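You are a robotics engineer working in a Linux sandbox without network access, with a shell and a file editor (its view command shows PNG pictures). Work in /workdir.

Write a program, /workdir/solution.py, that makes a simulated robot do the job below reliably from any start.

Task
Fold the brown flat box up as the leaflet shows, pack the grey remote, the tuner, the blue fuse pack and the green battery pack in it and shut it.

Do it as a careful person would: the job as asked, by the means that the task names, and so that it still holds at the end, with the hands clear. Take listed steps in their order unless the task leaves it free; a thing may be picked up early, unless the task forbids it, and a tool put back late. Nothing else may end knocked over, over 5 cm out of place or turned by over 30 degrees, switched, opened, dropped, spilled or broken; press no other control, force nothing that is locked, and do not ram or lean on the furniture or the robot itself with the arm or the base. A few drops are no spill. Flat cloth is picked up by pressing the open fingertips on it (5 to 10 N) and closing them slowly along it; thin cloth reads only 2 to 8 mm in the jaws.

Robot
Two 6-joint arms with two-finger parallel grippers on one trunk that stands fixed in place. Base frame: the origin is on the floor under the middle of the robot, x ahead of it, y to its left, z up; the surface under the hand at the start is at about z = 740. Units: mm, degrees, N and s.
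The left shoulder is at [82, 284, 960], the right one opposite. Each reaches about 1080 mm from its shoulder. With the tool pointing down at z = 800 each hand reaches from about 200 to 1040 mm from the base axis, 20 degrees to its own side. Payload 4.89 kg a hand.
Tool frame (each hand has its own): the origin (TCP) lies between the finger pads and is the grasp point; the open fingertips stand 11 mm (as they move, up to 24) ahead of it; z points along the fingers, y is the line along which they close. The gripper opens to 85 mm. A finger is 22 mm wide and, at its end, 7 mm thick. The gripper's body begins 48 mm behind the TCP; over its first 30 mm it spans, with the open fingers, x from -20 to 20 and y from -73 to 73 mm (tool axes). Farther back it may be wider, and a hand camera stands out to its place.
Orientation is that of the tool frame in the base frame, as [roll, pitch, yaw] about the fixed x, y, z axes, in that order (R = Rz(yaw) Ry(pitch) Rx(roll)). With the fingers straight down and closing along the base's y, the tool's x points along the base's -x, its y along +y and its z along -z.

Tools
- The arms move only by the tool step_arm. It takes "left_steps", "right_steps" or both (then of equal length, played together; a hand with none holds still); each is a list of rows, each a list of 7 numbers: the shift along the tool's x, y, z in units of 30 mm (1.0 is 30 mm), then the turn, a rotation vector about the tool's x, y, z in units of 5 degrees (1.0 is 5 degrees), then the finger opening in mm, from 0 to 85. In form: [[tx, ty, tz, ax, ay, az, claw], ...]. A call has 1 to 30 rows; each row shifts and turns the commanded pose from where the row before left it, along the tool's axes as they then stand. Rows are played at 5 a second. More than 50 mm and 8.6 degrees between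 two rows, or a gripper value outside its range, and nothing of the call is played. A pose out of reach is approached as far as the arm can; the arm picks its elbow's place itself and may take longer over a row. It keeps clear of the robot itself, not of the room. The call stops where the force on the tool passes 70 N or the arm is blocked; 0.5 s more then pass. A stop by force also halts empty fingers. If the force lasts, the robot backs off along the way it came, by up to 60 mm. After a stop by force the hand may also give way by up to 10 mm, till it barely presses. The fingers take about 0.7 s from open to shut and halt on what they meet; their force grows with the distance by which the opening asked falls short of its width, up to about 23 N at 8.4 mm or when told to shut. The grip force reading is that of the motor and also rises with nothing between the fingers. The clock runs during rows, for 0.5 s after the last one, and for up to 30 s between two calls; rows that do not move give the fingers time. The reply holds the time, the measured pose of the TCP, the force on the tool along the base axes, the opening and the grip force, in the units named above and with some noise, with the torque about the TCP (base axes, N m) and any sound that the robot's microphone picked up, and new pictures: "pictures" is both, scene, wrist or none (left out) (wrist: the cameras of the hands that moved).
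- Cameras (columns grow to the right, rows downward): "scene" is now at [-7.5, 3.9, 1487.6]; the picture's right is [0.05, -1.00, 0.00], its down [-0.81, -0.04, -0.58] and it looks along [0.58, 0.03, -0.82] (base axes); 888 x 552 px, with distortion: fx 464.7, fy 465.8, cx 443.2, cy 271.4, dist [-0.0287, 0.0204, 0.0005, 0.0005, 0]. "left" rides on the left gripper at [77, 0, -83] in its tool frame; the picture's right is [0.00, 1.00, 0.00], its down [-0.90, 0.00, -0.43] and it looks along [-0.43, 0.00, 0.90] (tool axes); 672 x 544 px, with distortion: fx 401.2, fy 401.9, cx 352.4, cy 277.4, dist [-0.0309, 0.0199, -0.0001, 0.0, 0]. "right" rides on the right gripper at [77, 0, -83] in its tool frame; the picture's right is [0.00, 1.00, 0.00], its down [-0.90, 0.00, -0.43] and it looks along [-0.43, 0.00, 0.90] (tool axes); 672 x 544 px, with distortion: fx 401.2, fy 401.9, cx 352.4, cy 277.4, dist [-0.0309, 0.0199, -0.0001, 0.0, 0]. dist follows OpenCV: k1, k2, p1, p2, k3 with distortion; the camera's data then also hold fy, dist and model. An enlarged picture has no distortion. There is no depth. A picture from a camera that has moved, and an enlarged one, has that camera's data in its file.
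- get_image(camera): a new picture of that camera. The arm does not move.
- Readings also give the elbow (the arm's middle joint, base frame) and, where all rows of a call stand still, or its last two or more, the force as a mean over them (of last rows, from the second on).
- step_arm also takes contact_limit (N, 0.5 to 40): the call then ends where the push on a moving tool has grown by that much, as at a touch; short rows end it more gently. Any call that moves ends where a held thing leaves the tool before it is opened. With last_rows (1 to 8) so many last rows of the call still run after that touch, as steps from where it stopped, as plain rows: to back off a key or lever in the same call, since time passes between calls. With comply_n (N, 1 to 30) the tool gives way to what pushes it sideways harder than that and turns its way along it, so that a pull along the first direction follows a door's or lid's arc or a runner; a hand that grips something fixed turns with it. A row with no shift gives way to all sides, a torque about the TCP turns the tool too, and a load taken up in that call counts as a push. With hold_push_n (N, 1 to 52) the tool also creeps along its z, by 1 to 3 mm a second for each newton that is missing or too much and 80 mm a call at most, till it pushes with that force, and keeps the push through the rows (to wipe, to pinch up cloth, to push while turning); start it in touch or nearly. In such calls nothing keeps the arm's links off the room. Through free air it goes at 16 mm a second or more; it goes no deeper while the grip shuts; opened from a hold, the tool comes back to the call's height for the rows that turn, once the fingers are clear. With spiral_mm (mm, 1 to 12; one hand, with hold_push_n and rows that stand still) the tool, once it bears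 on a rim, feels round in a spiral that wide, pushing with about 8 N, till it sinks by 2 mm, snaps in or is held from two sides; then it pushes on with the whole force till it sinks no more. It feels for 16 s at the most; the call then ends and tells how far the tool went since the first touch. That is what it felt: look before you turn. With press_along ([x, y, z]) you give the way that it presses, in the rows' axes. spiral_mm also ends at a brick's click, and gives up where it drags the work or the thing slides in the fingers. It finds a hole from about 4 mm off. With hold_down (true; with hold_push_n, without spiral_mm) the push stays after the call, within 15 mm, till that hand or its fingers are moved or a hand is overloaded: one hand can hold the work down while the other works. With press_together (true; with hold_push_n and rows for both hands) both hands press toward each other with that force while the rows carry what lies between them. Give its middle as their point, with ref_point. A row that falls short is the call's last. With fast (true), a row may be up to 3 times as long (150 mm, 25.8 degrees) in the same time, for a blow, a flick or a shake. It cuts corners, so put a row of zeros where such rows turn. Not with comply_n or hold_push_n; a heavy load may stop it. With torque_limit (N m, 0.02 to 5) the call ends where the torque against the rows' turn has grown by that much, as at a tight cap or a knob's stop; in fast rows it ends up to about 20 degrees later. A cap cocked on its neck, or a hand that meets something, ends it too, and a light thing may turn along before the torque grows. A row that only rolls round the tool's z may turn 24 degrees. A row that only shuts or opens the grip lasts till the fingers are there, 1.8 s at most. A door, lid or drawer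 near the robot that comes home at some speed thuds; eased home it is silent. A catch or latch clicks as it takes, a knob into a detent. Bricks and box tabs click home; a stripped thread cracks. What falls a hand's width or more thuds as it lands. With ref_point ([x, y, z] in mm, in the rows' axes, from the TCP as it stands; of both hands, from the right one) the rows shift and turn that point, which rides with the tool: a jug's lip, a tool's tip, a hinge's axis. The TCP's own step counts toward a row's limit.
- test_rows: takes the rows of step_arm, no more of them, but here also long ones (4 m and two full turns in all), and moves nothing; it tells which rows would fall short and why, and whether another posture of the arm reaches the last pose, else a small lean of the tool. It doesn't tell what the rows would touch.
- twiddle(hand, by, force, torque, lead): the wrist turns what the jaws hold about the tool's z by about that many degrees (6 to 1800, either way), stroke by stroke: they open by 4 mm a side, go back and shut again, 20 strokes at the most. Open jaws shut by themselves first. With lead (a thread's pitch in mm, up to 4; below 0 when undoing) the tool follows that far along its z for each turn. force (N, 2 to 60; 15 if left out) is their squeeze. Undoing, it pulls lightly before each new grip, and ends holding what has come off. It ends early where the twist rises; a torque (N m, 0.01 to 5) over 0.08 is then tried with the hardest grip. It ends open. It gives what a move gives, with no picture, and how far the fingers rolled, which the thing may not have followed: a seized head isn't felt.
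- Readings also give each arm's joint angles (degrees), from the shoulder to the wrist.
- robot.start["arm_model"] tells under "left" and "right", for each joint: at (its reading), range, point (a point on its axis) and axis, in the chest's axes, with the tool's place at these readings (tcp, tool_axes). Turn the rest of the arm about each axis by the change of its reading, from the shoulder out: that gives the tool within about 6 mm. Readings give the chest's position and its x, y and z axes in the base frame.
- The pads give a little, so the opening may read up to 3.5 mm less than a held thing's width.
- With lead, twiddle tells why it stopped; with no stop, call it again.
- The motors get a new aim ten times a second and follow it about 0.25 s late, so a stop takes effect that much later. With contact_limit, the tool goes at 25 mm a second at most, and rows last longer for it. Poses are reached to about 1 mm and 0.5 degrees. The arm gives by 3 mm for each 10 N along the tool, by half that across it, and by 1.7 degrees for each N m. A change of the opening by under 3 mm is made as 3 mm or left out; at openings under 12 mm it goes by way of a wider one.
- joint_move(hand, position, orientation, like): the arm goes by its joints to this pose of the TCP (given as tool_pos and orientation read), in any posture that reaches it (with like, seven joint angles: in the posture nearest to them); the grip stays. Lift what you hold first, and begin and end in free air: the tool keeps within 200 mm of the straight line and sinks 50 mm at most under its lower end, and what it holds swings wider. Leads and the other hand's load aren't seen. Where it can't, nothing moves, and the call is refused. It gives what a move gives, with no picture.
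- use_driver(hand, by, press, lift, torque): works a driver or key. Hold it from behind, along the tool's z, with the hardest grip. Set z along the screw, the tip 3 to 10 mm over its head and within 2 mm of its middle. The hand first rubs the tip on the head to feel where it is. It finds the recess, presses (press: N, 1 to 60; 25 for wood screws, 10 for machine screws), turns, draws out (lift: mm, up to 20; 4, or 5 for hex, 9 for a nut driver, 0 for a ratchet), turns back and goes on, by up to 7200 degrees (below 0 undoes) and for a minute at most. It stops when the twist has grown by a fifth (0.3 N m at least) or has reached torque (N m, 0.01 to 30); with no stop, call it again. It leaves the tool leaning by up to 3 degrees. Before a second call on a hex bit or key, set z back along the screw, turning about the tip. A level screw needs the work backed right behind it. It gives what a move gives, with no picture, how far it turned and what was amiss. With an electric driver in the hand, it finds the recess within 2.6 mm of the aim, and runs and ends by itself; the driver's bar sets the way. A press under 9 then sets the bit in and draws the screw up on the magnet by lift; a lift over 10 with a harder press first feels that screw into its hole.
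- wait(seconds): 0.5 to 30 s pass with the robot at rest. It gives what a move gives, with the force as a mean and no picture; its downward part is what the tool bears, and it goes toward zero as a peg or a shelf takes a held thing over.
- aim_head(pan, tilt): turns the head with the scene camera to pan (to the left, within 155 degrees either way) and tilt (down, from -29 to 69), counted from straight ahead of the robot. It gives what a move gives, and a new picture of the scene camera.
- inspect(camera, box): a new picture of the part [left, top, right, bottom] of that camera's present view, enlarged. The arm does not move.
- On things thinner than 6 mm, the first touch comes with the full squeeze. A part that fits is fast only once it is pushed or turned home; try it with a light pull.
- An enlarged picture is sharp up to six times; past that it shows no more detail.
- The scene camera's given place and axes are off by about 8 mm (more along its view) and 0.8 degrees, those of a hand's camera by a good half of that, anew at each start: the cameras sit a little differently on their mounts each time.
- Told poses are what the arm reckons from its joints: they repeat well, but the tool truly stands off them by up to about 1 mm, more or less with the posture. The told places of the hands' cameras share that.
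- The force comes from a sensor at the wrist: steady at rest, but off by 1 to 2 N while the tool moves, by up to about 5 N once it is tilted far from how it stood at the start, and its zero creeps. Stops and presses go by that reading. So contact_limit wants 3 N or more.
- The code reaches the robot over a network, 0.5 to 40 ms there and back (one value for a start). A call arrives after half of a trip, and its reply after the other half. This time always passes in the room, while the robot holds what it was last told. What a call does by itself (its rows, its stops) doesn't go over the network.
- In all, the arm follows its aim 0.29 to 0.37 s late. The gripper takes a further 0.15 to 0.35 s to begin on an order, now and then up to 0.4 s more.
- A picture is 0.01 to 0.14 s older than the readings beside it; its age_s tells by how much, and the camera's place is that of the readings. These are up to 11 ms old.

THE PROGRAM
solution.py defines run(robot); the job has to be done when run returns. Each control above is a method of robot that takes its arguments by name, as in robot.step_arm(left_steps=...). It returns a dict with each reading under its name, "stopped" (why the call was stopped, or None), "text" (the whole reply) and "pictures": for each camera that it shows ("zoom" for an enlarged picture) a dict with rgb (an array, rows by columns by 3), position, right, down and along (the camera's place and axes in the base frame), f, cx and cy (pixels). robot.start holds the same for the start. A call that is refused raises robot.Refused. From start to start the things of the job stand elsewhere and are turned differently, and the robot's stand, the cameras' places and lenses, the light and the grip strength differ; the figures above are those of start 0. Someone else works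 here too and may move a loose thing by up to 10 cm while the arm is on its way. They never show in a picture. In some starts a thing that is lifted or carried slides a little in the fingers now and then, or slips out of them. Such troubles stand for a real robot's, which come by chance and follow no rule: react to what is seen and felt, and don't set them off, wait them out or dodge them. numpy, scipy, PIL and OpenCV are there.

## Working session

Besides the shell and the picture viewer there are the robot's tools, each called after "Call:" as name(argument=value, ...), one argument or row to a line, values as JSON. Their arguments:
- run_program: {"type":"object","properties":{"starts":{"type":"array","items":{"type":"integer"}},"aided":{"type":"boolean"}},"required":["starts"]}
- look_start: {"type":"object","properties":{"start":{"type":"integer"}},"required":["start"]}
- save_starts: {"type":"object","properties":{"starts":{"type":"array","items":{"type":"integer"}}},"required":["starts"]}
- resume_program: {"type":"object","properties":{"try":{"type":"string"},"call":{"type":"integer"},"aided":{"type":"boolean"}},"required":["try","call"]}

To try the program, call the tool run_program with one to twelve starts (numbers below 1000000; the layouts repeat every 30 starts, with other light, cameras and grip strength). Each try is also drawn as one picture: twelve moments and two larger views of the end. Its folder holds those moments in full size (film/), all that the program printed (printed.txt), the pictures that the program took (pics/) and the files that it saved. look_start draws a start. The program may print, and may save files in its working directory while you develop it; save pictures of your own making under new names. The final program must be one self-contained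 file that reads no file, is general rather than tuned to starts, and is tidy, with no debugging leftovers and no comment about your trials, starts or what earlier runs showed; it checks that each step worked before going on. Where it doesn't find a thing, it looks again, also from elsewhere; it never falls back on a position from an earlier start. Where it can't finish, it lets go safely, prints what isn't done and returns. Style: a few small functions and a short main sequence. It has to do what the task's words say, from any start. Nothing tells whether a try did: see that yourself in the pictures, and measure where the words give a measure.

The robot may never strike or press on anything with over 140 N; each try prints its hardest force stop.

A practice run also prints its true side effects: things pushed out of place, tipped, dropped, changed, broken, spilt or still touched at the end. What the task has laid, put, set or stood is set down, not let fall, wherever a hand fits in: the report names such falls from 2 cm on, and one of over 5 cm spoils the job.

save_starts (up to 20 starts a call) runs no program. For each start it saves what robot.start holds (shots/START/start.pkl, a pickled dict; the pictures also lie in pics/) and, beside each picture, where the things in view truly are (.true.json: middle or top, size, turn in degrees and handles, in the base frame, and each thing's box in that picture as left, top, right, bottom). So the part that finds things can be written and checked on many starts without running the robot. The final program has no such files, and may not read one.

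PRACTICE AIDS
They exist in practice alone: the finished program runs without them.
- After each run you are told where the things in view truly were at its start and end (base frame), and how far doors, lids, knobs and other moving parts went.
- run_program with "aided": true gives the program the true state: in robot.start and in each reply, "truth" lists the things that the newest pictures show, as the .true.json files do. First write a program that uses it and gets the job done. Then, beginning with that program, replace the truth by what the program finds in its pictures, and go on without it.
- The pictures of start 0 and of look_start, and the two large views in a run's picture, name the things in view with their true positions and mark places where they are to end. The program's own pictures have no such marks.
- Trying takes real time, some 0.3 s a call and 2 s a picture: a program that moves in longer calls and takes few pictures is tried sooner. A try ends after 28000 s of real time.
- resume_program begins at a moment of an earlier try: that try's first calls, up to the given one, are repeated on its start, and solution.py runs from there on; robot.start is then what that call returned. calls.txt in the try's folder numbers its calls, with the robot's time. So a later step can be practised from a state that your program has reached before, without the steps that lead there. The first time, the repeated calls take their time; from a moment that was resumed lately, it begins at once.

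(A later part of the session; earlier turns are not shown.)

Call:
run_program(
  starts=[1215,1230,1262,1297,1328,1359,1392,1424,1458,1490,1521,1552],
)

```text
start 1215: the program ran to its end; ended at 761 s after 462 calls; force stops 0; side effects: none; picture: runs/059_start1215/film.png
truly, at the start (base frame, mm): brown flat box middle [610.0, 147.0, 741.0], turned -20.0 degrees; grey remote middle [866.0, -223.0, 749.0], turned 91.0 degrees; brown flat box inside top [610.0, 149.0, 743.0], turned -20.0 degrees; tuner middle [689.0, -325.0, 748.0], turned 151.0 degrees; blue fuse pack middle [560.0, 527.0, 751.0], turned 9.0 degrees; green battery pack middle [699.0, 569.0, 749.0], turned 154.0 degrees; brown flat box lid flap middle [717.0, 445.0, 741.0], turned to 0.0 degrees (shut 90.0, open 0.0); brown flat box left lid wing middle [575.0, 393.0, 741.0], turned to 0.0 degrees (shut 90.0, open 0.0); brown flat box lid middle [683.0, 350.0, 741.0], turned to 0.0 degrees (shut 90.0, open 0.0); brown flat box inner wall middle [554.0, -8.0, 741.0], turned to -0.0 degrees (shut 90.0, open 0.0); brown flat box wall top middle [563.0, 17.0, 741.0], turned to -0.0 degrees (shut 90.0, open 0.0); brown flat box front wall middle [572.0, 43.0, 741.0], turned to -0.0 degrees (shut 90.0, open 0.0); brown flat box back wall middle [647.0, 251.0, 741.0], turned to -0.0 degrees (shut 90.0, open 0.0); brown flat box left back ear middle [529.0, 293.0, 741.0], turned to 0.0 degrees (shut 90.0, open 0.0); brown flat box right lid wing middle [793.0, 314.0, 741.0], turned to 0.0 degrees (shut 90.0, open 0.0); brown flat box right front ear middle [690.0, -1.0, 741.0], turned to -0.0 degrees (shut 90.0, open 0.0)
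truly, at the end (base frame, mm): brown flat box middle [571.0, 119.0, 741.0], turned -21.0 degrees; grey remote middle [621.0, 109.0, 752.0], turned 158.0 degrees; brown flat box inside top [572.0, 120.0, 743.0], turned -21.0 degrees; tuner middle [523.0, 105.0, 751.0], turned 69.0 degrees; blue fuse pack middle [533.0, 176.0, 754.0], turned -112.0 degrees; green battery pack middle [582.0, 158.0, 752.0], turned 68.0 degrees; brown flat box left back ear middle [532.0, 224.0, 766.0], turned to 89.4 degrees (shut 90.0, open 0.0); brown flat box back wall middle [603.0, 201.0, 766.0], turned to 87.4 degrees (shut 90.0, open 0.0); brown flat box lid middle [574.0, 125.0, 789.0], turned to 93.1 degrees (shut 90.0, open 0.0); brown flat box right back ear middle [671.0, 170.0, 766.0], turned to 89.4 degrees (shut 90.0, open 0.0); brown flat box left lid wing middle [482.0, 158.0, 770.0], turned to 89.4 degrees (shut 90.0, open 0.0); brown flat box left side middle [476.0, 156.0, 766.0], turned to 89.4 degrees (shut 90.0, open 0.0); brown flat box right lid wing middle [662.0, 88.0, 770.0], turned to 92.6 degrees (shut 90.0, open 0.0); brown flat box right side middle [666.0, 82.0, 766.0], turned to 89.4 degrees (shut 90.0, open 0.0); brown flat box wall top middle [541.0, 41.0, 790.0], turned to 90.5 degrees (shut 90.0, open 0.0); brown flat box lid flap middle [544.0, 49.0, 768.0], turned to 86.5 degrees (shut 90.0, open 0.0)
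truly, parts that move: brown flat box lid flap turns from 90 (shut) to 0 (open) degrees: 0 at the start, 0 to 109.2 on the way, 86.5 at the end; brown flat box left lid wing turns from 90 (shut) to 0 (open) degrees: 0 at the start, 0 to 166.9 on the way, 89.4 at the end; brown flat box lid turns from 90 (shut) to 0 (open) degrees: 0 at the start, -1.9 to 93.1 on the way, 93.1 at the end; brown flat box inner wall turns from 90 (shut) to 0 (open) degrees: -0 at the start, -0 to 125.4 on the way, 88.7 at the end; brown flat box wall top turns from 90 (shut) to 0 (open) degrees: -0 at the start, -0 to 92.2 on the way, 90.5 at the end; brown flat box front wall turns from 90 (shut) to 0 (open) degrees: -0 at the start, -0 to 92.1 on the way, 89.4 at the end; brown flat box back wall turns from 90 (shut) to 0 (open) degrees: -0 at the start, -1.1 to 90.7 on the way, 87.4 at the end; brown flat box left back ear turns from 90 (shut) to 0 (open) degrees: 0 at the start, -57.9 to 171.2 on the way, 89.4 at the end
The box is folded, packed and shut.

start 1230: the program ran to its end; ended at 718 s after 408 calls; force stops 0; side effects: none; picture: runs/059_start1230/film.png
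truly, at the start (base frame, mm): brown flat box middle [499.0, -30.0, 741.0], turned 4.0 degrees; grey remote middle [445.0, -311.0, 749.0], turned -52.0 degrees; brown flat box inside top [499.0, -28.0, 743.0], turned 4.0 degrees; tuner middle [598.0, -258.0, 748.0], turned -133.0 degrees; blue fuse pack middle [585.0, 486.0, 751.0], turned -156.0 degrees; green battery pack middle [593.0, 410.0, 749.0], turned -44.0 degrees; brown flat box wall top middle [509.0, -168.0, 741.0], turned to -0.0 degrees (shut 90.0, open 0.0); brown flat box inner wall middle [511.0, -194.0, 741.0], turned to -0.0 degrees (shut 90.0, open 0.0); brown flat box front wall middle [507.0, -140.0, 741.0], turned to -0.0 degrees (shut 90.0, open 0.0); brown flat box right lid wing middle [598.0, 198.0, 741.0], turned to 0.0 degrees (shut 90.0, open 0.0); brown flat box right front ear middle [632.0, -133.0, 741.0], turned to -0.0 degrees (shut 90.0, open 0.0); brown flat box left front ear middle [382.0, -151.0, 741.0], turned to -0.0 degrees (shut 90.0, open 0.0); brown flat box lid flap middle [475.0, 287.0, 741.0], turned to 0.0 degrees (shut 90.0, open 0.0); brown flat box lid middle [483.0, 186.0, 741.0], turned to 0.0 degrees (shut 90.0, open 0.0); brown flat box right side middle [624.0, -20.0, 741.0], turned to 0.0 degrees (shut 90.0, open 0.0); brown flat box right back ear middle [616.0, 89.0, 741.0], turned to 0.0 degrees (shut 90.0, open 0.0)
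truly, at the end (base frame, mm): brown flat box middle [499.0, -40.0, 741.0], turned 3.0 degrees; grey remote middle [550.0, -33.0, 752.0], turned 1.0 degrees; brown flat box inside top [499.0, -38.0, 743.0], turned 3.0 degrees; tuner middle [474.0, -72.0, 751.0], turned -88.0 degrees; blue fuse pack middle [442.0, -1.0, 754.0], turned 91.0 degrees; green battery pack middle [494.0, 1.0, 752.0], turned -88.0 degrees; brown flat box wall top middle [503.0, -124.0, 789.0], turned to 91.4 degrees (shut 90.0, open 0.0); brown flat box right front ear middle [576.0, -120.0, 766.0], turned to 89.6 degrees (shut 90.0, open 0.0); brown flat box front wall middle [503.0, -127.0, 766.0], turned to 89.4 degrees (shut 90.0, open 0.0); brown flat box lid flap middle [503.0, -115.0, 769.0], turned to 86.8 degrees (shut 90.0, open 0.0); brown flat box inner wall middle [503.0, -120.0, 766.0], turned to 87.8 degrees (shut 90.0, open 0.0); brown flat box left front ear middle [431.0, -127.0, 766.0], turned to 89.6 degrees (shut 90.0, open 0.0); brown flat box right back ear middle [570.0, 47.0, 766.0], turned to 89.4 degrees (shut 90.0, open 0.0); brown flat box lid middle [499.0, -33.0, 789.0], turned to 92.8 degrees (shut 90.0, open 0.0); brown flat box right lid wing middle [594.0, -32.0, 771.0], turned to 95.0 degrees (shut 90.0, open 0.0); brown flat box right side middle [601.0, -35.0, 766.0], turned to 89.5 degrees (shut 90.0, open 0.0)
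truly, parts that move: brown flat box wall top turns from 90 (shut) to 0 (open) degrees: -0 at the start, -0 to 92.9 on the way, 91.4 at the end; brown flat box inner wall turns from 90 (shut) to 0 (open) degrees: -0 at the start, -0 to 126.2 on the way, 87.8 at the end; brown flat box front wall turns from 90 (shut) to 0 (open) degrees: -0 at the start, -0.1 to 91.1 on the way, 89.4 at the end; brown flat box right lid wing turns from 90 (shut) to 0 (open) degrees: 0 at the start, 0 to 168.6 on the way, 95 at the end; brown flat box right front ear turns from 90 (shut) to 0 (open) degrees: -0 at the start, -50.5 to 145.6 on the way, 89.6 at the end; brown flat box left front ear turns from 90 (shut) to 0 (open) degrees: -0 at the start, -65 to 148.5 on the way, 89.6 at the end; brown flat box lid flap turns from 90 (shut) to 0 (open) degrees: 0 at the start, 0 to 117.9 on the way, 86.8 at the end; brown flat box lid turns from 90 (shut) to 0 (open) degrees: 0 at the start, -1.9 to 92.8 on the way, 92.8 at the end
The box is folded, packed and shut.

start 1262: the program ran to its end; ended at 811 s after 476 calls; force stops 0; side effects: none; picture: runs/059_start1262/film.png
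truly, at the start (base frame, mm): brown flat box middle [615.0, -79.0, 741.0], turned 24.0 degrees; grey remote middle [569.0, -407.0, 749.0], turned 104.0 degrees; brown flat box inside top [614.0, -78.0, 743.0], turned 24.0 degrees; tuner middle [522.0, -276.0, 748.0], turned 62.0 degrees; blue fuse pack middle [717.0, 344.0, 751.0], turned -176.0 degrees; green battery pack middle [557.0, 432.0, 749.0], turned 78.0 degrees; brown flat box right lid wing middle [629.0, 168.0, 741.0], turned to 0.0 degrees (shut 90.0, open 0.0); brown flat box lid flap middle [484.0, 210.0, 741.0], turned to 0.0 degrees (shut 90.0, open 0.0); brown flat box inner wall middle [683.0, -230.0, 741.0], turned to -0.0 degrees (shut 90.0, open 0.0); brown flat box wall top middle [672.0, -205.0, 741.0], turned to -0.0 degrees (shut 90.0, open 0.0); brown flat box front wall middle [661.0, -180.0, 741.0], turned to -0.0 degrees (shut 90.0, open 0.0); brown flat box left front ear middle [547.0, -233.0, 741.0], turned to -0.0 degrees (shut 90.0, open 0.0); brown flat box lid middle [525.0, 118.0, 741.0], turned to -0.0 degrees (shut 90.0, open 0.0); brown flat box right back ear middle [684.0, 73.0, 741.0], turned to 0.0 degrees (shut 90.0, open 0.0); brown flat box left side middle [500.0, -131.0, 741.0], turned to 0.0 degrees (shut 90.0, open 0.0); brown flat box right front ear middle [776.0, -130.0, 741.0], turned to -0.0 degrees (shut 90.0, open 0.0)
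truly, at the end (base frame, mm): brown flat box middle [630.0, -102.0, 741.0], turned 23.0 degrees; grey remote middle [675.0, -76.0, 752.0], turned -158.0 degrees; brown flat box inside top [629.0, -101.0, 743.0], turned 23.0 degrees; tuner middle [606.0, -147.0, 751.0], turned 113.0 degrees; blue fuse pack middle [563.0, -87.0, 754.0], turned 111.0 degrees; green battery pack middle [612.0, -67.0, 752.0], turned 112.0 degrees; brown flat box left front ear middle [596.0, -207.0, 766.0], turned to 89.6 degrees (shut 90.0, open 0.0); brown flat box wall top middle [663.0, -179.0, 790.0], turned to 90.1 degrees (shut 90.0, open 0.0); brown flat box lid flap middle [598.0, -28.0, 947.0], turned to 66.3 degrees (shut 90.0, open 0.0); brown flat box front wall middle [664.0, -182.0, 766.0], turned to 89.4 degrees (shut 90.0, open 0.0); brown flat box inner wall middle [661.0, -175.0, 766.0], turned to 89.1 degrees (shut 90.0, open 0.0); brown flat box left lid wing middle [505.0, -58.0, 861.0], turned to 87.4 degrees (shut 90.0, open 0.0); brown flat box left side middle [536.0, -142.0, 766.0], turned to 89.3 degrees (shut 90.0, open 0.0); brown flat box lid middle [588.0, -2.0, 860.0], turned to 45.5 degrees (shut 90.0, open 0.0); brown flat box right lid wing middle [684.0, 18.0, 861.0], turned to 92.1 degrees (shut 90.0, open 0.0); brown flat box left back ear middle [530.0, -58.0, 766.0], turned to 97.7 degrees (shut 90.0, open 0.0)
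truly, parts that move: brown flat box right lid wing turns from 90 (shut) to 0 (open) degrees: 0 at the start, 0 to 167.8 on the way, 92.1 at the end; brown flat box lid flap turns from 90 (shut) to 0 (open) degrees: 0 at the start, 0 to 123.4 on the way, 66.3 at the end; brown flat box inner wall turns from 90 (shut) to 0 (open) degrees: -0 at the start, -0 to 124.3 on the way, 89.1 at the end; brown flat box wall top turns from 90 (shut) to 0 (open) degrees: -0 at the start, -0.2 to 91.7 on the way, 90.1 at the end; brown flat box front wall turns from 90 (shut) to 0 (open) degrees: -0 at the start, -0.1 to 91.4 on the way, 89.4 at the end; brown flat box left front ear turns from 90 (shut) to 0 (open) degrees: -0 at the start, -58.5 to 146.9 on the way, 89.6 at the end; brown flat box lid turns from 90 (shut) to 0 (open) degrees: -0 at the start, -1.8 to 80.8 on the way, 45.5 at the end; brown flat box right back ear turns from 90 (shut) to 0 (open) degrees: 0 at the start, -48.1 to 170.8 on the way, 97.5 at the end
Trying again: the lid has not stayed shut.
Trying again: the lid is caught.
Stopped: the lid is caught. Not done: shut the box.

start 1297: the program ran to its end; ended at 728 s after 440 calls; force stops 0; side effects: none; picture: runs/059_start1297/film.png
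truly, at the start (base frame, mm): brown flat box middle [598.0, -110.0, 741.0], turned -15.0 degrees; grey remote middle [601.0, -387.0, 749.0], turned -74.0 degrees; brown flat box inside top [599.0, -108.0, 743.0], turned -15.0 degrees; tuner middle [794.0, -307.0, 748.0], turned 87.0 degrees; blue fuse pack middle [574.0, 289.0, 751.0], turned 16.0 degrees; green battery pack middle [669.0, 267.0, 749.0], turned -177.0 degrees; brown flat box lid flap middle [678.0, 198.0, 741.0], turned to 0.0 degrees (shut 90.0, open 0.0); brown flat box lid middle [653.0, 100.0, 741.0], turned to 0.0 degrees (shut 90.0, open 0.0); brown flat box left lid wing middle [542.0, 132.0, 741.0], turned to 0.0 degrees (shut 90.0, open 0.0); brown flat box right front ear middle [692.0, -250.0, 741.0], turned to -0.0 degrees (shut 90.0, open 0.0); brown flat box right lid wing middle [765.0, 74.0, 741.0], turned to 0.0 degrees (shut 90.0, open 0.0); brown flat box inner wall middle [557.0, -269.0, 741.0], turned to -0.0 degrees (shut 90.0, open 0.0); brown flat box back wall middle [626.0, -2.0, 741.0], turned to -0.0 degrees (shut 90.0, open 0.0); brown flat box wall top middle [564.0, -243.0, 741.0], turned to -0.0 degrees (shut 90.0, open 0.0); brown flat box front wall middle [571.0, -217.0, 741.0], turned to -0.0 degrees (shut 90.0, open 0.0); brown flat box left back ear middle [505.0, 29.0, 741.0], turned to 0.0 degrees (shut 90.0, open 0.0)
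truly, at the end (base frame, mm): brown flat box middle [584.0, -119.0, 741.0], turned -16.0 degrees; grey remote middle [636.0, -122.0, 752.0], turned -18.0 degrees; brown flat box inside top [584.0, -118.0, 743.0], turned -16.0 degrees; tuner middle [540.0, -137.0, 751.0], turned 73.0 degrees; blue fuse pack middle [541.0, -65.0, 754.0], turned -107.0 degrees; green battery pack middle [592.0, -77.0, 752.0], turned 74.0 degrees; brown flat box wall top middle [561.0, -200.0, 790.0], turned to 90.2 degrees (shut 90.0, open 0.0); brown flat box front wall middle [560.0, -203.0, 766.0], turned to 89.4 degrees (shut 90.0, open 0.0); brown flat box lid flap middle [564.0, -192.0, 769.0], turned to 86.6 degrees (shut 90.0, open 0.0); brown flat box inner wall middle [562.0, -196.0, 766.0], turned to 89.0 degrees (shut 90.0, open 0.0); brown flat box left front ear middle [492.0, -180.0, 766.0], turned to 89.6 degrees (shut 90.0, open 0.0); brown flat box lid middle [586.0, -113.0, 789.0], turned to 93.0 degrees (shut 90.0, open 0.0); brown flat box right lid wing middle [677.0, -141.0, 770.0], turned to 93.0 degrees (shut 90.0, open 0.0); brown flat box right side middle [682.0, -147.0, 766.0], turned to 89.3 degrees (shut 90.0, open 0.0); brown flat box left lid wing middle [492.0, -89.0, 770.0], turned to 89.9 degrees (shut 90.0, open 0.0); brown flat box left side middle [486.0, -92.0, 766.0], turned to 89.3 degrees (shut 90.0, open 0.0)
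truly, parts that move: brown flat box lid flap turns from 90 (shut) to 0 (open) degrees: 0 at the start, 0 to 111.3 on the way, 86.6 at the end; brown flat box lid turns from 90 (shut) to 0 (open) degrees: 0 at the start, -2 to 93 on the way, 93 at the end; brown flat box left lid wing turns from 90 (shut) to 0 (open) degrees: 0 at the start, 0 to 169.3 on the way, 89.9 at the end; brown flat box right front ear turns from 90 (shut) to 0 (open) degrees: -0 at the start, -47.9 to 146.3 on the way, 89.6 at the end; brown flat box right lid wing turns from 90 (shut) to 0 (open) degrees: 0 at the start, 0 to 166.3 on the way, 93 at the end; brown flat box inner wall turns from 90 (shut) to 0 (open) degrees: -0 at the start, -0 to 121.9 on the way, 89 at the end; brown flat box back wall turns from 90 (shut) to 0 (open) degrees: -0 at the start, -1.3 to 90.7 on the way, 87.4 at the end; brown flat box wall top turns from 90 (shut) to 0 (open) degrees: -0 at the start, -0 to 91.6 on the way, 90.2 at the end
The box is folded, packed and shut.

start 1328: the program ran to its end; ended at 722 s after 429 calls; force stops 0; side effects: none; picture: runs/059_start1328/film.png
truly, at the start (base frame, mm): brown flat box middle [684.0, -26.0, 741.0], turned 7.0 degrees; grey remote middle [778.0, -354.0, 749.0], turned 101.0 degrees; brown flat box inside top [684.0, -25.0, 743.0], turned 7.0 degrees; tuner middle [570.0, -444.0, 748.0], turned 98.0 degrees; blue fuse pack middle [625.0, 383.0, 751.0], turned 152.0 degrees; green battery pack middle [779.0, 371.0, 749.0], turned -43.0 degrees; brown flat box lid flap middle [646.0, 289.0, 741.0], turned to 0.0 degrees (shut 90.0, open 0.0); brown flat box lid middle [658.0, 188.0, 741.0], turned to 0.0 degrees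 (shut 90.0, open 0.0); brown flat box right lid wing middle [772.0, 206.0, 741.0], turned to 0.0 degrees (shut 90.0, open 0.0); brown flat box left lid wing middle [543.0, 177.0, 741.0], turned to 0.0 degrees (shut 90.0, open 0.0); brown flat box inner wall middle [705.0, -190.0, 741.0], turned to -0.0 degrees (shut 90.0, open 0.0); brown flat box back wall middle [671.0, 84.0, 741.0], turned to -0.0 degrees (shut 90.0, open 0.0); brown flat box left front ear middle [574.0, -153.0, 741.0], turned to -0.0 degrees (shut 90.0, open 0.0); brown flat box wall top middle [701.0, -163.0, 741.0], turned to -0.0 degrees (shut 90.0, open 0.0); brown flat box front wall middle [698.0, -136.0, 741.0], turned to -0.0 degrees (shut 90.0, open 0.0); brown flat box right back ear middle [796.0, 98.0, 741.0], turned to 0.0 degrees (shut 90.0, open 0.0)
truly, at the end (base frame, mm): brown flat box middle [682.0, -34.0, 741.0], turned 6.0 degrees; grey remote middle [731.0, -20.0, 752.0], turned -175.0 degrees; brown flat box inside top [682.0, -32.0, 743.0], turned 6.0 degrees; tuner middle [647.0, -67.0, 751.0], turned 96.0 degrees; blue fuse pack middle [622.0, -1.0, 754.0], turned 95.0 degrees; green battery pack middle [673.0, 7.0, 752.0], turned -84.0 degrees; brown flat box left front ear middle [619.0, -124.0, 766.0], turned to 89.6 degrees (shut 90.0, open 0.0); brown flat box wall top middle [691.0, -117.0, 789.0], turned to 92.1 degrees (shut 90.0, open 0.0); brown flat box front wall middle [691.0, -120.0, 766.0], turned to 89.4 degrees (shut 90.0, open 0.0); brown flat box inner wall middle [690.0, -113.0, 766.0], turned to 87.1 degrees (shut 90.0, open 0.0); brown flat box lid flap middle [690.0, -109.0, 769.0], turned to 86.6 degrees (shut 90.0, open 0.0); brown flat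 box left lid wing middle [585.0, -40.0, 770.0], turned to 89.7 degrees (shut 90.0, open 0.0); brown flat box left side middle [581.0, -45.0, 766.0], turned to 89.5 degrees (shut 90.0, open 0.0); brown flat box left back ear middle [599.0, 41.0, 766.0], turned to 89.4 degrees (shut 90.0, open 0.0); brown flat box back wall middle [673.0, 53.0, 766.0], turned to 87.4 degrees (shut 90.0, open 0.0); brown flat box lid middle [681.0, -27.0, 789.0], turned to 93.0 degrees (shut 90.0, open 0.0)
truly, parts that move: brown flat box lid flap turns from 90 (shut) to 0 (open) degrees: 0 at the start, 0 to 119.1 on the way, 86.6 at the end; brown flat box lid turns from 90 (shut) to 0 (open) degrees: 0 at the start, -1.9 to 93 on the way, 93 at the end; brown flat box right lid wing turns from 90 (shut) to 0 (open) degrees: 0 at the start, 0 to 164.5 on the way, 93.2 at the end; brown flat box left lid wing turns from 90 (shut) to 0 (open) degrees: 0 at the start, 0 to 165.3 on the way, 89.7 at the end; brown flat box inner wall turns from 90 (shut) to 0 (open) degrees: -0 at the start, -0 to 125.3 on the way, 87.1 at the end; brown flat box back wall turns from 90 (shut) to 0 (open) degrees: -0 at the start, -1 to 90.7 on the way, 87.4 at the end; brown flat box left front ear turns from 90 (shut) to 0 (open) degrees: -0 at the start, -64.2 to 148.9 on the way, 89.6 at the end; brown flat box wall top turns from 90 (shut) to 0 (open) degrees: -0 at the start, -0.1 to 93.6 on the way, 92.1 at the end
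The box is folded, packed and shut.

start 1359: the program ran to its end; ended at 731 s after 429 calls; force stops 0; side effects: none; picture: runs/059_start1359/film.png
truly, at the start (base frame, mm): brown flat box middle [566.0, 48.0, 741.0], turned -7.0 degrees; grey remote middle [540.0, -284.0, 749.0], turned -11.0 degrees; brown flat box inside top [566.0, 50.0, 743.0], turned -7.0 degrees; tuner middle [426.0, -215.0, 748.0], turned -19.0 degrees; blue fuse pack middle [670.0, 461.0, 751.0], turned -38.0 degrees; green battery pack middle [538.0, 440.0, 749.0], turned 80.0 degrees; brown flat box lid middle [591.0, 263.0, 741.0], turned to 0.0 degrees (shut 90.0, open 0.0); brown flat box inner wall middle [547.0, -116.0, 741.0], turned to -0.0 degrees (shut 90.0, open 0.0); brown flat box wall top middle [550.0, -89.0, 741.0], turned to -0.0 degrees (shut 90.0, open 0.0); brown flat box left lid wing middle [476.0, 279.0, 741.0], turned to 0.0 degrees (shut 90.0, open 0.0); brown flat box front wall middle [553.0, -62.0, 741.0], turned to -0.0 degrees (shut 90.0, open 0.0); brown flat box back wall middle [579.0, 158.0, 741.0], turned to -0.0 degrees (shut 90.0, open 0.0); brown flat box lid flap middle [602.0, 363.0, 741.0], turned to 0.0 degrees (shut 90.0, open 0.0); brown flat box left back ear middle [454.0, 172.0, 741.0], turned to 0.0 degrees (shut 90.0, open 0.0); brown flat box right front ear middle [678.0, -78.0, 741.0], turned to -0.0 degrees (shut 90.0, open 0.0); brown flat box left front ear middle [429.0, -49.0, 741.0], turned to -0.0 degrees (shut 90.0, open 0.0)
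truly, at the end (base frame, mm): brown flat box middle [550.0, 38.0, 741.0], turned -7.0 degrees; grey remote middle [601.0, 45.0, 752.0], turned -9.0 degrees; brown flat box inside top [550.0, 40.0, 743.0], turned -7.0 degrees; tuner middle [521.0, 12.0, 751.0], turned -98.0 degrees; blue fuse pack middle [499.0, 86.0, 754.0], turned -98.0 degrees; green battery pack middle [551.0, 79.0, 752.0], turned 83.0 degrees; brown flat box back wall middle [561.0, 125.0, 766.0], turned to 87.4 degrees (shut 90.0, open 0.0); brown flat box left back ear middle [486.0, 131.0, 766.0], turned to 89.4 degrees (shut 90.0, open 0.0); brown flat box right back ear middle [635.0, 112.0, 766.0], turned to 89.4 degrees (shut 90.0, open 0.0); leaflet middle [846.0, 148.0, 873.0], turned -90.0 degrees; brown flat box lid middle [551.0, 46.0, 789.0], turned to 92.9 degrees (shut 90.0, open 0.0); brown flat box wall top middle [539.0, -44.0, 790.0], turned to 90.3 degrees (shut 90.0, open 0.0); brown flat box right front ear middle [611.0, -53.0, 766.0], turned to 89.6 degrees (shut 90.0, open 0.0); brown flat box front wall middle [539.0, -48.0, 766.0], turned to 89.4 degrees (shut 90.0, open 0.0); brown flat box inner wall middle [540.0, -41.0, 766.0], turned to 88.8 degrees (shut 90.0, open 0.0); brown flat box lid flap middle [540.0, -36.0, 769.0], turned to 86.7 degrees (shut 90.0, open 0.0)
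truly, parts that move: brown flat box lid turns from 90 (shut) to 0 (open) degrees: 0 at the start, -1.9 to 92.9 on the way, 92.9 at the end; brown flat box inner wall turns from 90 (shut) to 0 (open) degrees: -0 at the start, -0 to 123.6 on the way, 88.8 at the end; brown flat box wall top turns from 90 (shut) to 0 (open) degrees: -0 at the start, -0 to 91.9 on the way, 90.3 at the end; brown flat box left lid wing turns from 90 (shut) to 0 (open) degrees: 0 at the start, 0 to 167.6 on the way, 89.7 at the end; brown flat box front wall turns from 90 (shut) to 0 (open) degrees: -0 at the start, -0 to 92.1 on the way, 89.4 at the end; brown flat box back wall turns from 90 (shut) to 0 (open) degrees: -0 at the start, -1 to 90.7 on the way, 87.4 at the end; brown flat box lid flap turns from 90 (shut) to 0 (open) degrees: 0 at the start, 0 to 116.2 on the way, 86.7 at the end; brown flat box left back ear turns from 90 (shut) to 0 (open) degrees: 0 at the start, -46.6 to 171.8 on the way, 89.4 at the end
The box is folded, packed and shut.

start 1392: the program ran to its end; ended at 764 s after 451 calls; force stops 2, the hardest at 78 N; side effects: none; picture: runs/059_start1392/film.png
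truly, at the start (base frame, mm): brown flat box middle [611.0, -131.0, 741.0], turned 13.0 degrees; grey remote middle [536.0, -404.0, 749.0], turned -6.0 degrees; brown flat box inside top [610.0, -129.0, 743.0], turned 13.0 degrees; tuner middle [702.0, -449.0, 748.0], turned 45.0 degrees; blue fuse pack middle [552.0, 327.0, 751.0], turned -162.0 degrees; green battery pack middle [682.0, 279.0, 749.0], turned 169.0 degrees; brown flat box lid flap middle [541.0, 179.0, 741.0], turned to 0.0 degrees (shut 90.0, open 0.0); brown flat box lid middle [564.0, 80.0, 741.0], turned to 0.0 degrees (shut 90.0, open 0.0); brown flat box inner wall middle [647.0, -292.0, 741.0], turned to -0.0 degrees (shut 90.0, open 0.0); brown flat box left lid wing middle [450.0, 58.0, 741.0], turned to 0.0 degrees (shut 90.0, open 0.0); brown flat box wall top middle [641.0, -266.0, 741.0], turned to -0.0 degrees (shut 90.0, open 0.0); brown flat box right lid wing middle [676.0, 109.0, 741.0], turned to 0.0 degrees (shut 90.0, open 0.0); brown flat box front wall middle [635.0, -239.0, 741.0], turned to -0.0 degrees (shut 90.0, open 0.0); brown flat box right front ear middle [758.0, -213.0, 741.0], turned to -0.0 degrees (shut 90.0, open 0.0); brown flat box back wall middle [587.0, -23.0, 741.0], turned to -0.0 degrees (shut 90.0, open 0.0); brown flat box left front ear middle [513.0, -268.0, 741.0], turned to -0.0 degrees (shut 90.0, open 0.0)
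truly, at the end (base frame, mm): brown flat box middle [616.0, -142.0, 741.0], turned 12.0 degrees; grey remote middle [663.0, -120.0, 752.0], turned 11.0 degrees; brown flat box inside top [615.0, -140.0, 743.0], turned 12.0 degrees; tuner middle [584.0, -180.0, 751.0], turned 102.0 degrees; blue fuse pack middle [552.0, -111.0, 754.0], turned 101.0 degrees; green battery pack middle [603.0, -102.0, 752.0], turned 102.0 degrees; brown flat box lid flap middle [601.0, -72.0, 945.0], turned to 66.1 degrees (shut 90.0, open 0.0); brown flat box wall top middle [633.0, -223.0, 789.0], turned to 93.5 degrees (shut 90.0, open 0.0); brown flat box left front ear middle [562.0, -238.0, 766.0], turned to 89.6 degrees (shut 90.0, open 0.0); brown flat box front wall middle [634.0, -226.0, 766.0], turned to 89.4 degrees (shut 90.0, open 0.0); brown flat box inner wall middle [632.0, -219.0, 766.0], turned to 85.6 degrees (shut 90.0, open 0.0); brown flat box left lid wing middle [503.0, -79.0, 859.0], turned to 89.0 degrees (shut 90.0, open 0.0); brown flat box right front ear middle [704.0, -208.0, 766.0], turned to 89.6 degrees (shut 90.0, open 0.0); brown flat box left side middle [516.0, -163.0, 766.0], turned to 89.8 degrees (shut 90.0, open 0.0); brown flat box lid middle [594.0, -40.0, 859.0], turned to 48.4 degrees (shut 90.0, open 0.0); brown flat box right lid wing middle [692.0, -39.0, 859.0], turned to 93.0 degrees (shut 90.0, open 0.0)
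truly, parts that move: brown flat box lid flap turns from 90 (shut) to 0 (open) degrees: 0 at the start, 0 to 123.2 on the way, 66.1 at the end; brown flat box lid turns from 90 (shut) to 0 (open) degrees: 0 at the start, -1.9 to 83.3 on the way, 48.4 at the end; brown flat box inner wall turns from 90 (shut) to 0 (open) degrees: -0 at the start, -0 to 125.2 on the way, 85.6 at the end; brown flat box left lid wing turns from 90 (shut) to 0 (open) degrees: 0 at the start, -0.1 to 169.2 on the way, 89 at the end; brown flat box wall top turns from 90 (shut) to 0 (open) degrees: -0 at the start, -0 to 94.8 on the way, 93.5 at the end; brown flat box right lid wing turns from 90 (shut) to 0 (open) degrees: 0 at the start, 0 to 168.9 on the way, 93 at the end; brown flat box front wall turns from 90 (shut) to 0 (open) degrees: -0 at the start, -0 to 92.2 on the way, 89.4 at the end; brown flat box right front ear turns from 90 (shut) to 0 (open) degrees: -0 at the start, -37.5 to 146.9 on the way, 89.6 at the end
Trying again: stopped in row 8 (right hand): the force on the tool passed its limit at 78 N (the readings are from after the stop); the commanded pose is now the measured one.
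Trying again: stopped in row 12 (right hand): the force on the tool passed its limit at 75 N (the readings are from after the stop); the commanded pose is now the measured one.
Stopped: the lid is caught. Not done: shut the box.

start 1424: the program ran to its end; ended at 719 s after 423 calls; force stops 0; side effects: none; picture: runs/059_start1424/film.png
truly, at the start (base frame, mm): brown flat box middle [547.0, -154.0, 741.0], turned -14.0 degrees; grey remote middle [556.0, -422.0, 749.0], turned 137.0 degrees; brown flat box inside top [547.0, -153.0, 743.0], turned -14.0 degrees; tuner middle [715.0, -453.0, 748.0], turned 105.0 degrees; blue fuse pack middle [783.0, 264.0, 751.0], turned -81.0 degrees; green battery pack middle [595.0, 293.0, 749.0], turned 21.0 degrees; brown flat box left lid wing middle [487.0, 86.0, 741.0], turned to 0.0 degrees (shut 90.0, open 0.0); brown flat box lid flap middle [622.0, 154.0, 741.0], turned to 0.0 degrees (shut 90.0, open 0.0); brown flat box lid middle [598.0, 56.0, 741.0], turned to 0.0 degrees (shut 90.0, open 0.0); brown flat box right front ear middle [642.0, -293.0, 741.0], turned to -0.0 degrees (shut 90.0, open 0.0); brown flat box left back ear middle [451.0, -18.0, 741.0], turned to 0.0 degrees (shut 90.0, open 0.0); brown flat box back wall middle [573.0, -47.0, 741.0], turned to -0.0 degrees (shut 90.0, open 0.0); brown flat box right lid wing middle [711.0, 31.0, 741.0], turned to 0.0 degrees (shut 90.0, open 0.0); brown flat box inner wall middle [508.0, -315.0, 741.0], turned to -0.0 degrees (shut 90.0, open 0.0); brown flat box wall top middle [514.0, -289.0, 741.0], turned to -0.0 degrees (shut 90.0, open 0.0); brown flat box front wall middle [521.0, -262.0, 741.0], turned to -0.0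 degrees (shut 90.0, open 0.0)
truly, at the end (base frame, mm): brown flat box middle [545.0, -166.0, 741.0], turned -15.0 degrees; grey remote middle [597.0, -168.0, 752.0], turned 164.0 degrees; brown flat box inside top [546.0, -164.0, 743.0], turned -15.0 degrees; tuner middle [501.0, -186.0, 751.0], turned 75.0 degrees; blue fuse pack middle [502.0, -113.0, 754.0], turned -106.0 degrees; green battery pack middle [553.0, -124.0, 752.0], turned -105.0 degrees; brown flat box wall top middle [524.0, -247.0, 789.0], turned to 90.8 degrees (shut 90.0, open 0.0); brown flat box lid flap middle [526.0, -239.0, 769.0], turned to 86.8 degrees (shut 90.0, open 0.0); brown flat box front wall middle [523.0, -250.0, 766.0], turned to 89.4 degrees (shut 90.0, open 0.0); brown flat box inner wall middle [525.0, -243.0, 766.0], turned to 88.4 degrees (shut 90.0, open 0.0); brown flat box lid middle [547.0, -159.0, 789.0], turned to 92.7 degrees (shut 90.0, open 0.0); brown flat box right lid wing middle [640.0, -187.0, 771.0], turned to 91.9 degrees (shut 90.0, open 0.0); brown flat box right side middle [644.0, -192.0, 766.0], turned to 89.4 degrees (shut 90.0, open 0.0); brown flat box left front ear middle [454.0, -228.0, 766.0], turned to 89.6 degrees (shut 90.0, open 0.0); brown flat box left lid wing middle [452.0, -137.0, 771.0], turned to 89.3 degrees (shut 90.0, open 0.0); brown flat box left side middle [447.0, -140.0, 766.0], turned to 89.4 degrees (shut 90.0, open 0.0)
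truly, parts that move: brown flat box left lid wing turns from 90 (shut) to 0 (open) degrees: 0 at the start, 0 to 164.7 on the way, 89.3 at the end; brown flat box lid flap turns from 90 (shut) to 0 (open) degrees: 0 at the start, 0 to 111.6 on the way, 86.8 at the end; brown flat box lid turns from 90 (shut) to 0 (open) degrees: 0 at the start, -1.9 to 92.7 on the way, 92.7 at the end; brown flat box right front ear turns from 90 (shut) to 0 (open) degrees: -0 at the start, -36.6 to 144.9 on the way, 89.6 at the end; brown flat box left back ear turns from 90 (shut) to 0 (open) degrees: 0 at the start, -57.4 to 172 on the way, 89.4 at the end; brown flat box back wall turns from 90 (shut) to 0 (open) degrees: -0 at the start, -1.4 to 90.7 on the way, 87.4 at the end; brown flat box right lid wing turns from 90 (shut) to 0 (open) degrees: 0 at the start, 0 to 163.6 on the way, 91.9 at the end; brown flat box inner wall turns from 90 (shut) to 0 (open) degrees: -0 at the start, -0 to 125.7 on the way, 88.4 at the end
The box is folded, packed and shut.

start 1458: the program ran to its end; ended at 729 s after 442 calls; force stops 0; side effects: none; picture: runs/059_start1458/film.png
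truly, at the start (base frame, mm): brown flat box middle [628.0, -138.0, 741.0], turned 4.0 degrees; grey remote middle [581.0, -422.0, 749.0], turned 21.0 degrees; brown flat box inside top [628.0, -137.0, 743.0], turned 4.0 degrees; tuner middle [693.0, -408.0, 748.0], turned 119.0 degrees; blue fuse pack middle [552.0, 391.0, 751.0], turned 128.0 degrees; green battery pack middle [516.0, 268.0, 749.0], turned -2.0 degrees; brown flat box lid flap middle [605.0, 178.0, 741.0], turned to 0.0 degrees (shut 90.0, open 0.0); brown flat box inner wall middle [640.0, -303.0, 741.0], turned to -0.0 degrees (shut 90.0, open 0.0); brown flat box left lid wing middle [497.0, 72.0, 741.0], turned to 0.0 degrees (shut 90.0, open 0.0); brown flat box lid middle [613.0, 78.0, 741.0], turned to 0.0 degrees (shut 90.0, open 0.0); brown flat box wall top middle [638.0, -276.0, 741.0], turned to -0.0 degrees (shut 90.0, open 0.0); brown flat box front wall middle [636.0, -249.0, 741.0], turned to -0.0 degrees (shut 90.0, open 0.0); brown flat box left front ear middle [511.0, -259.0, 741.0], turned to -0.0 degrees (shut 90.0, open 0.0); brown flat box left back ear middle [495.0, -37.0, 741.0], turned to 0.0 degrees (shut 90.0, open 0.0); brown flat box back wall middle [620.0, -28.0, 741.0], turned to -0.0 degrees (shut 90.0, open 0.0); brown flat box right lid wing middle [728.0, 89.0, 741.0], turned to 0.0 degrees (shut 90.0, open 0.0)
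truly, at the end (base frame, mm): brown flat box middle [627.0, -148.0, 741.0], turned 3.0 degrees; grey remote middle [678.0, -135.0, 752.0], turned 1.0 degrees; brown flat box inside top [627.0, -147.0, 743.0], turned 3.0 degrees; tuner middle [590.0, -181.0, 751.0], turned 93.0 degrees; blue fuse pack middle [570.0, -110.0, 754.0], turned 92.0 degrees; green battery pack middle [622.0, -109.0, 752.0], turned -87.0 degrees; brown flat box wall top middle [631.0, -232.0, 789.0], turned to 90.9 degrees (shut 90.0, open 0.0); brown flat box left front ear middle [558.0, -235.0, 766.0], turned to 89.6 degrees (shut 90.0, open 0.0); brown flat box front wall middle [631.0, -235.0, 766.0], turned to 89.4 degrees (shut 90.0, open 0.0); brown flat box lid flap middle [630.0, -223.0, 768.0], turned to 86.4 degrees (shut 90.0, open 0.0); brown flat box inner wall middle [631.0, -228.0, 766.0], turned to 88.2 degrees (shut 90.0, open 0.0); brown flat box right front ear middle [703.0, -228.0, 766.0], turned to 89.6 degrees (shut 90.0, open 0.0); brown flat box lid middle [626.0, -141.0, 789.0], turned to 93.2 degrees (shut 90.0, open 0.0); brown flat box left lid wing middle [529.0, -149.0, 770.0], turned to 89.5 degrees (shut 90.0, open 0.0); brown flat box left side middle [525.0, -153.0, 766.0], turned to 89.5 degrees (shut 90.0, open 0.0); brown flat box right lid wing middle [722.0, -139.0, 770.0], turned to 94.5 degrees (shut 90.0, open 0.0)
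truly, parts that move: brown flat box lid flap turns from 90 (shut) to 0 (open) degrees: 0 at the start, 0 to 121.5 on the way, 86.4 at the end; brown flat box inner wall turns from 90 (shut) to 0 (open) degrees: -0 at the start, -0 to 123.8 on the way, 88.2 at the end; brown flat box left lid wing turns from 90 (shut) to 0 (open) degrees: 0 at the start, 0 to 167 on the way, 89.5 at the end; brown flat box lid turns from 90 (shut) to 0 (open) degrees: 0 at the start, -2 to 93.2 on the way, 93.2 at the end; brown flat box wall top turns from 90 (shut) to 0 (open) degrees: -0 at the start, -0 to 92.5 on the way, 90.9 at the end; brown flat box front wall turns from 90 (shut) to 0 (open) degrees: -0 at the start, -0 to 92.1 on the way, 89.4 at the end; brown flat box left front ear turns from 90 (shut) to 0 (open) degrees: -0 at the start, -64.4 to 144.3 on the way, 89.6 at the end; brown flat box left back ear turns from 90 (shut) to 0 (open) degrees: 0 at the start, -64.4 to 170.9 on the way, 89.7 at the end
The box is folded, packed and shut.

start 1490: the program ran to its end; ended at 774 s after 457 calls; force stops 1, the hardest at 78 N; side effects: none; picture: runs/059_start1490/film.png
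truly, at the start (base frame, mm): brown flat box middle [581.0, -150.0, 741.0], turned 22.0 degrees; grey remote middle [740.0, -462.0, 749.0], turned -17.0 degrees; brown flat box inside top [580.0, -148.0, 743.0], turned 22.0 degrees; tuner middle [584.0, -429.0, 748.0], turned -38.0 degrees; blue fuse pack middle [596.0, 293.0, 751.0], turned -179.0 degrees; green battery pack middle [791.0, 268.0, 749.0], turned 163.0 degrees; brown flat box right lid wing middle [607.0, 97.0, 741.0], turned to 0.0 degrees (shut 90.0, open 0.0); brown flat box lid middle [501.0, 51.0, 741.0], turned to -0.0 degrees (shut 90.0, open 0.0); brown flat box lid flap middle [464.0, 145.0, 741.0], turned to 0.0 degrees (shut 90.0, open 0.0); brown flat box right back ear middle [657.0, -1.0, 741.0], turned to 0.0 degrees (shut 90.0, open 0.0); brown flat box back wall middle [540.0, -47.0, 741.0], turned to -0.0 degrees (shut 90.0, open 0.0); brown flat box left lid wing middle [392.0, 11.0, 741.0], turned to 0.0 degrees (shut 90.0, open 0.0); brown flat box left front ear middle [506.0, -301.0, 741.0], turned to -0.0 degrees (shut 90.0, open 0.0); brown flat box inner wall middle [642.0, -303.0, 741.0], turned to -0.0 degrees (shut 90.0, open 0.0); brown flat box wall top middle [632.0, -278.0, 741.0], turned to -0.0 degrees (shut 90.0, open 0.0); brown flat box front wall middle [622.0, -253.0, 741.0], turned to -0.0 degrees (shut 90.0, open 0.0)
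truly, at the end (base frame, mm): brown flat box middle [588.0, -160.0, 741.0], turned 21.0 degrees; grey remote middle [634.0, -132.0, 752.0], turned 20.0 degrees; brown flat box inside top [588.0, -158.0, 743.0], turned 21.0 degrees; tuner middle [573.0, -199.0, 751.0], turned -70.0 degrees; blue fuse pack middle [524.0, -140.0, 754.0], turned 110.0 degrees; green battery pack middle [572.0, -120.0, 752.0], turned 110.0 degrees; brown flat box lid flap middle [562.0, -91.0, 945.0], turned to 65.5 degrees (shut 90.0, open 0.0); brown flat box wall top middle [618.0, -238.0, 789.0], turned to 93.7 degrees (shut 90.0, open 0.0); brown flat box left front ear middle [550.0, -263.0, 766.0], turned to 89.6 degrees (shut 90.0, open 0.0); brown flat box front wall middle [619.0, -241.0, 766.0], turned to 89.4 degrees (shut 90.0, open 0.0); brown flat box inner wall middle [616.0, -234.0, 765.0], turned to 85.4 degrees (shut 90.0, open 0.0); brown flat box left lid wing middle [467.0, -114.0, 860.0], turned to 88.6 degrees (shut 90.0, open 0.0); brown flat box left side middle [493.0, -195.0, 766.0], turned to 89.7 degrees (shut 90.0, open 0.0); brown flat box lid middle [551.0, -62.0, 859.0], turned to 47.8 degrees (shut 90.0, open 0.0); brown flat box right lid wing middle [648.0, -46.0, 860.0], turned to 92.9 degrees (shut 90.0, open 0.0); brown flat box right side middle [683.0, -124.0, 766.0], turned to 89.8 degrees (shut 90.0, open 0.0)
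truly, parts that move: brown flat box right lid wing turns from 90 (shut) to 0 (open) degrees: 0 at the start, 0 to 166.8 on the way, 92.9 at the end; brown flat box lid turns from 90 (shut) to 0 (open) degrees: -0 at the start, -1.9 to 83.4 on the way, 47.8 at the end; brown flat box lid flap turns from 90 (shut) to 0 (open) degrees: 0 at the start, 0 to 122.3 on the way, 65.5 at the end; brown flat box right back ear turns from 90 (shut) to 0 (open) degrees: 0 at the start, -39.2 to 172 on the way, 96.8 at the end; brown flat box back wall turns from 90 (shut) to 0 (open) degrees: -0 at the start, -1.3 to 90.7 on the way, 62.8 at the end; brown flat box left lid wing turns from 90 (shut) to 0 (open) degrees: 0 at the start, 0 to 166.8 on the way, 88.6 at the end; brown flat box left front ear turns from 90 (shut) to 0 (open) degrees: -0 at the start, -63.3 to 145.3 on the way, 89.6 at the end; brown flat box inner wall turns from 90 (shut) to 0 (open) degrees: -0 at the start, -0 to 125.7 on the way, 85.4 at the end
Trying again: stopped in row 8 (right hand): the force on the tool passed its limit at 78 N (the readings are from after the stop); the commanded pose is now the measured one.
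Trying again: the lid is caught.
Stopped: the lid is caught. Not done: shut the box.

start 1521: the program ran to its end; ended at 716 s after 435 calls; force stops 0; side effects: none; picture: runs/059_start1521/film.png
truly, at the start (base frame, mm): brown flat box middle [647.0, 0.0, 741.0], turned 3.0 degrees; grey remote middle [613.0, -346.0, 749.0], turned -11.0 degrees; brown flat box inside top [647.0, 2.0, 743.0], turned 3.0 degrees; tuner middle [730.0, -328.0, 748.0], turned 135.0 degrees; blue fuse pack middle [601.0, 478.0, 751.0], turned 34.0 degrees; green battery pack middle [843.0, 293.0, 749.0], turned -66.0 degrees; brown flat box left lid wing middle [521.0, 214.0, 741.0], turned to 0.0 degrees (shut 90.0, open 0.0); brown flat box inner wall middle [655.0, -165.0, 741.0], turned to -0.0 degrees (shut 90.0, open 0.0); brown flat box lid middle [637.0, 216.0, 741.0], turned to 0.0 degrees (shut 90.0, open 0.0); brown flat box left back ear middle [516.0, 105.0, 741.0], turned to 0.0 degrees (shut 90.0, open 0.0); brown flat box lid flap middle [632.0, 317.0, 741.0], turned to 0.0 degrees (shut 90.0, open 0.0); brown flat box wall top middle [653.0, -138.0, 741.0], turned to -0.0 degrees (shut 90.0, open 0.0); brown flat box front wall middle [652.0, -110.0, 741.0], turned to -0.0 degrees (shut 90.0, open 0.0); brown flat box back wall middle [642.0, 111.0, 741.0], turned to -0.0 degrees (shut 90.0, open 0.0); brown flat box left front ear middle [527.0, -118.0, 741.0], turned to -0.0 degrees (shut 90.0, open 0.0); brown flat box right front ear middle [778.0, -106.0, 741.0], turned to -0.0 degrees (shut 90.0, open 0.0)
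truly, at the end (base frame, mm): brown flat box middle [647.0, -11.0, 741.0], turned 1.0 degrees; grey remote middle [697.0, 3.0, 752.0], turned -1.0 degrees; brown flat box inside top [647.0, -9.0, 743.0], turned 1.0 degrees; tuner middle [607.0, -41.0, 751.0], turned 90.0 degrees; blue fuse pack middle [590.0, 30.0, 754.0], turned -91.0 degrees; green battery pack middle [642.0, 29.0, 752.0], turned -90.0 degrees; brown flat box wall top middle [648.0, -94.0, 790.0], turned to 90.2 degrees (shut 90.0, open 0.0); brown flat box left front ear middle [576.0, -95.0, 766.0], turned to 89.6 degrees (shut 90.0, open 0.0); brown flat box front wall middle [648.0, -98.0, 766.0], turned to 89.4 degrees (shut 90.0, open 0.0); brown flat box inner wall middle [648.0, -91.0, 766.0], turned to 89.0 degrees (shut 90.0, open 0.0); brown flat box lid flap middle [648.0, -86.0, 768.0], turned to 86.4 degrees (shut 90.0, open 0.0); brown flat box left back ear middle [572.0, 72.0, 766.0], turned to 89.5 degrees (shut 90.0, open 0.0); brown flat box back wall middle [646.0, 77.0, 766.0], turned to 87.4 degrees (shut 90.0, open 0.0); brown flat box right back ear middle [721.0, 73.0, 766.0], turned to 89.4 degrees (shut 90.0, open 0.0); brown flat box lid middle [647.0, -4.0, 789.0], turned to 93.2 degrees (shut 90.0, open 0.0); brown flat box left lid wing middle [550.0, -8.0, 770.0], turned to 89.5 degrees (shut 90.0, open 0.0)
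truly, parts that move: brown flat box left lid wing turns from 90 (shut) to 0 (open) degrees: 0 at the start, 0 to 168.2 on the way, 89.5 at the end; brown flat box inner wall turns from 90 (shut) to 0 (open) degrees: -0 at the start, -0 to 126.9 on the way, 89 at the end; brown flat box lid turns from 90 (shut) to 0 (open) degrees: 0 at the start, -1.9 to 93.2 on the way, 93.2 at the end; brown flat box left back ear turns from 90 (shut) to 0 (open) degrees: 0 at the start, -43.6 to 172 on the way, 89.5 at the end; brown flat box lid flap turns from 90 (shut) to 0 (open) degrees: 0 at the start, 0 to 114.5 on the way, 86.4 at the end; brown flat box wall top turns from 90 (shut) to 0 (open) degrees: -0 at the start, -0 to 91.8 on the way, 90.2 at the end; brown flat box front wall turns from 90 (shut) to 0 (open) degrees: -0 at the start, -0 to 92 on the way, 89.4 at the end; brown flat box back wall turns from 90 (shut) to 0 (open) degrees: -0 at the start, -1.3 to 90.7 on the way, 87.4 at the end
The box is folded, packed and shut.

start 1552: the program ran to its end; ended at 754 s after 441 calls; force stops 0; side effects: none; picture: runs/059_start1552/film.png
truly, at the start (base frame, mm): brown flat box middle [546.0, -33.0, 741.0], turned -10.0 degrees; grey remote middle [564.0, -361.0, 749.0], turned -164.0 degrees; brown flat box inside top [546.0, -32.0, 743.0], turned -10.0 degrees; tuner middle [697.0, -320.0, 748.0], turned 146.0 degrees; blue fuse pack middle [590.0, 367.0, 751.0], turned 143.0 degrees; green battery pack middle [741.0, 317.0, 749.0], turned -141.0 degrees; brown flat box right front ear middle [649.0, -166.0, 741.0], turned to -0.0 degrees (shut 90.0, open 0.0); brown flat box lid middle [584.0, 179.0, 741.0], turned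 to 0.0 degrees (shut 90.0, open 0.0); brown flat box lid flap middle [602.0, 279.0, 741.0], turned to 0.0 degrees (shut 90.0, open 0.0); brown flat box inner wall middle [516.0, -196.0, 741.0], turned to -0.0 degrees (shut 90.0, open 0.0); brown flat box right lid wing middle [699.0, 162.0, 741.0], turned to 0.0 degrees (shut 90.0, open 0.0); brown flat box wall top middle [521.0, -169.0, 741.0], turned to -0.0 degrees (shut 90.0, open 0.0); brown flat box front wall middle [526.0, -142.0, 741.0], turned to -0.0 degrees (shut 90.0, open 0.0); brown flat box back wall middle [566.0, 76.0, 741.0], turned to -0.0 degrees (shut 90.0, open 0.0); brown flat box left lid wing middle [471.0, 203.0, 741.0], turned to 0.0 degrees (shut 90.0, open 0.0); brown flat box right back ear middle [689.0, 53.0, 741.0], turned to 0.0 degrees (shut 90.0, open 0.0)
truly, at the end (base frame, mm): brown flat box middle [542.0, -44.0, 741.0], turned -12.0 degrees; grey remote middle [593.0, -47.0, 752.0], turned 167.0 degrees; brown flat box inside top [543.0, -43.0, 743.0], turned -12.0 degrees; tuner middle [498.0, -66.0, 751.0], turned 77.0 degrees; blue fuse pack middle [495.0, 7.0, 754.0], turned 76.0 degrees; green battery pack middle [546.0, -2.0, 752.0], turned 77.0 degrees; brown flat box wall top middle [525.0, -126.0, 790.0], turned to 89.4 degrees (shut 90.0, open 0.0); brown flat box front wall middle [524.0, -129.0, 766.0], turned to 89.4 degrees (shut 90.0, open 0.0); brown flat box lid flap middle [527.0, -118.0, 769.0], turned to 86.8 degrees (shut 90.0, open 0.0); brown flat box inner wall middle [526.0, -122.0, 766.0], turned to 89.8 degrees (shut 90.0, open 0.0); brown flat box left front ear middle [454.0, -111.0, 766.0], turned to 89.6 degrees (shut 90.0, open 0.0); brown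 flat box right lid wing middle [637.0, -61.0, 771.0], turned to 92.3 degrees (shut 90.0, open 0.0); brown flat box lid middle [544.0, -37.0, 789.0], turned to 92.8 degrees (shut 90.0, open 0.0); brown flat box right side middle [642.0, -66.0, 766.0], turned to 89.3 degrees (shut 90.0, open 0.0); brown flat box back wall middle [561.0, 41.0, 766.0], turned to 87.4 degrees (shut 90.0, open 0.0); brown flat box left back ear middle [487.0, 53.0, 766.0], turned to 89.4 degrees (shut 90.0, open 0.0)
truly, parts that move: brown flat box right front ear turns from 90 (shut) to 0 (open) degrees: -0 at the start, -45.1 to 144.9 on the way, 89.6 at the end; brown flat box lid turns from 90 (shut) to 0 (open) degrees: 0 at the start, -1.8 to 92.8 on the way, 92.8 at the end; brown flat box lid flap turns from 90 (shut) to 0 (open) degrees: 0 at the start, 0 to 111.7 on the way, 86.8 at the end; brown flat box inner wall turns from 90 (shut) to 0 (open) degrees: -0 at the start, -0 to 126 on the way, 89.8 at the end; brown flat box right lid wing turns from 90 (shut) to 0 (open) degrees: 0 at the start, 0 to 165.2 on the way, 92.3 at the end; brown flat box wall top turns from 90 (shut) to 0 (open) degrees: -0 at the start, -0 to 91.1 on the way, 89.4 at the end; brown flat box front wall turns from 90 (shut) to 0 (open) degrees: -0 at the start, -0.1 to 91.8 on the way, 89.4 at the end; brown flat box back wall turns from 90 (shut) to 0 (open) degrees: -0 at the start, -1.4 to 90.7 on the way, 87.4 at the end
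The box is folded, packed and shut.
```

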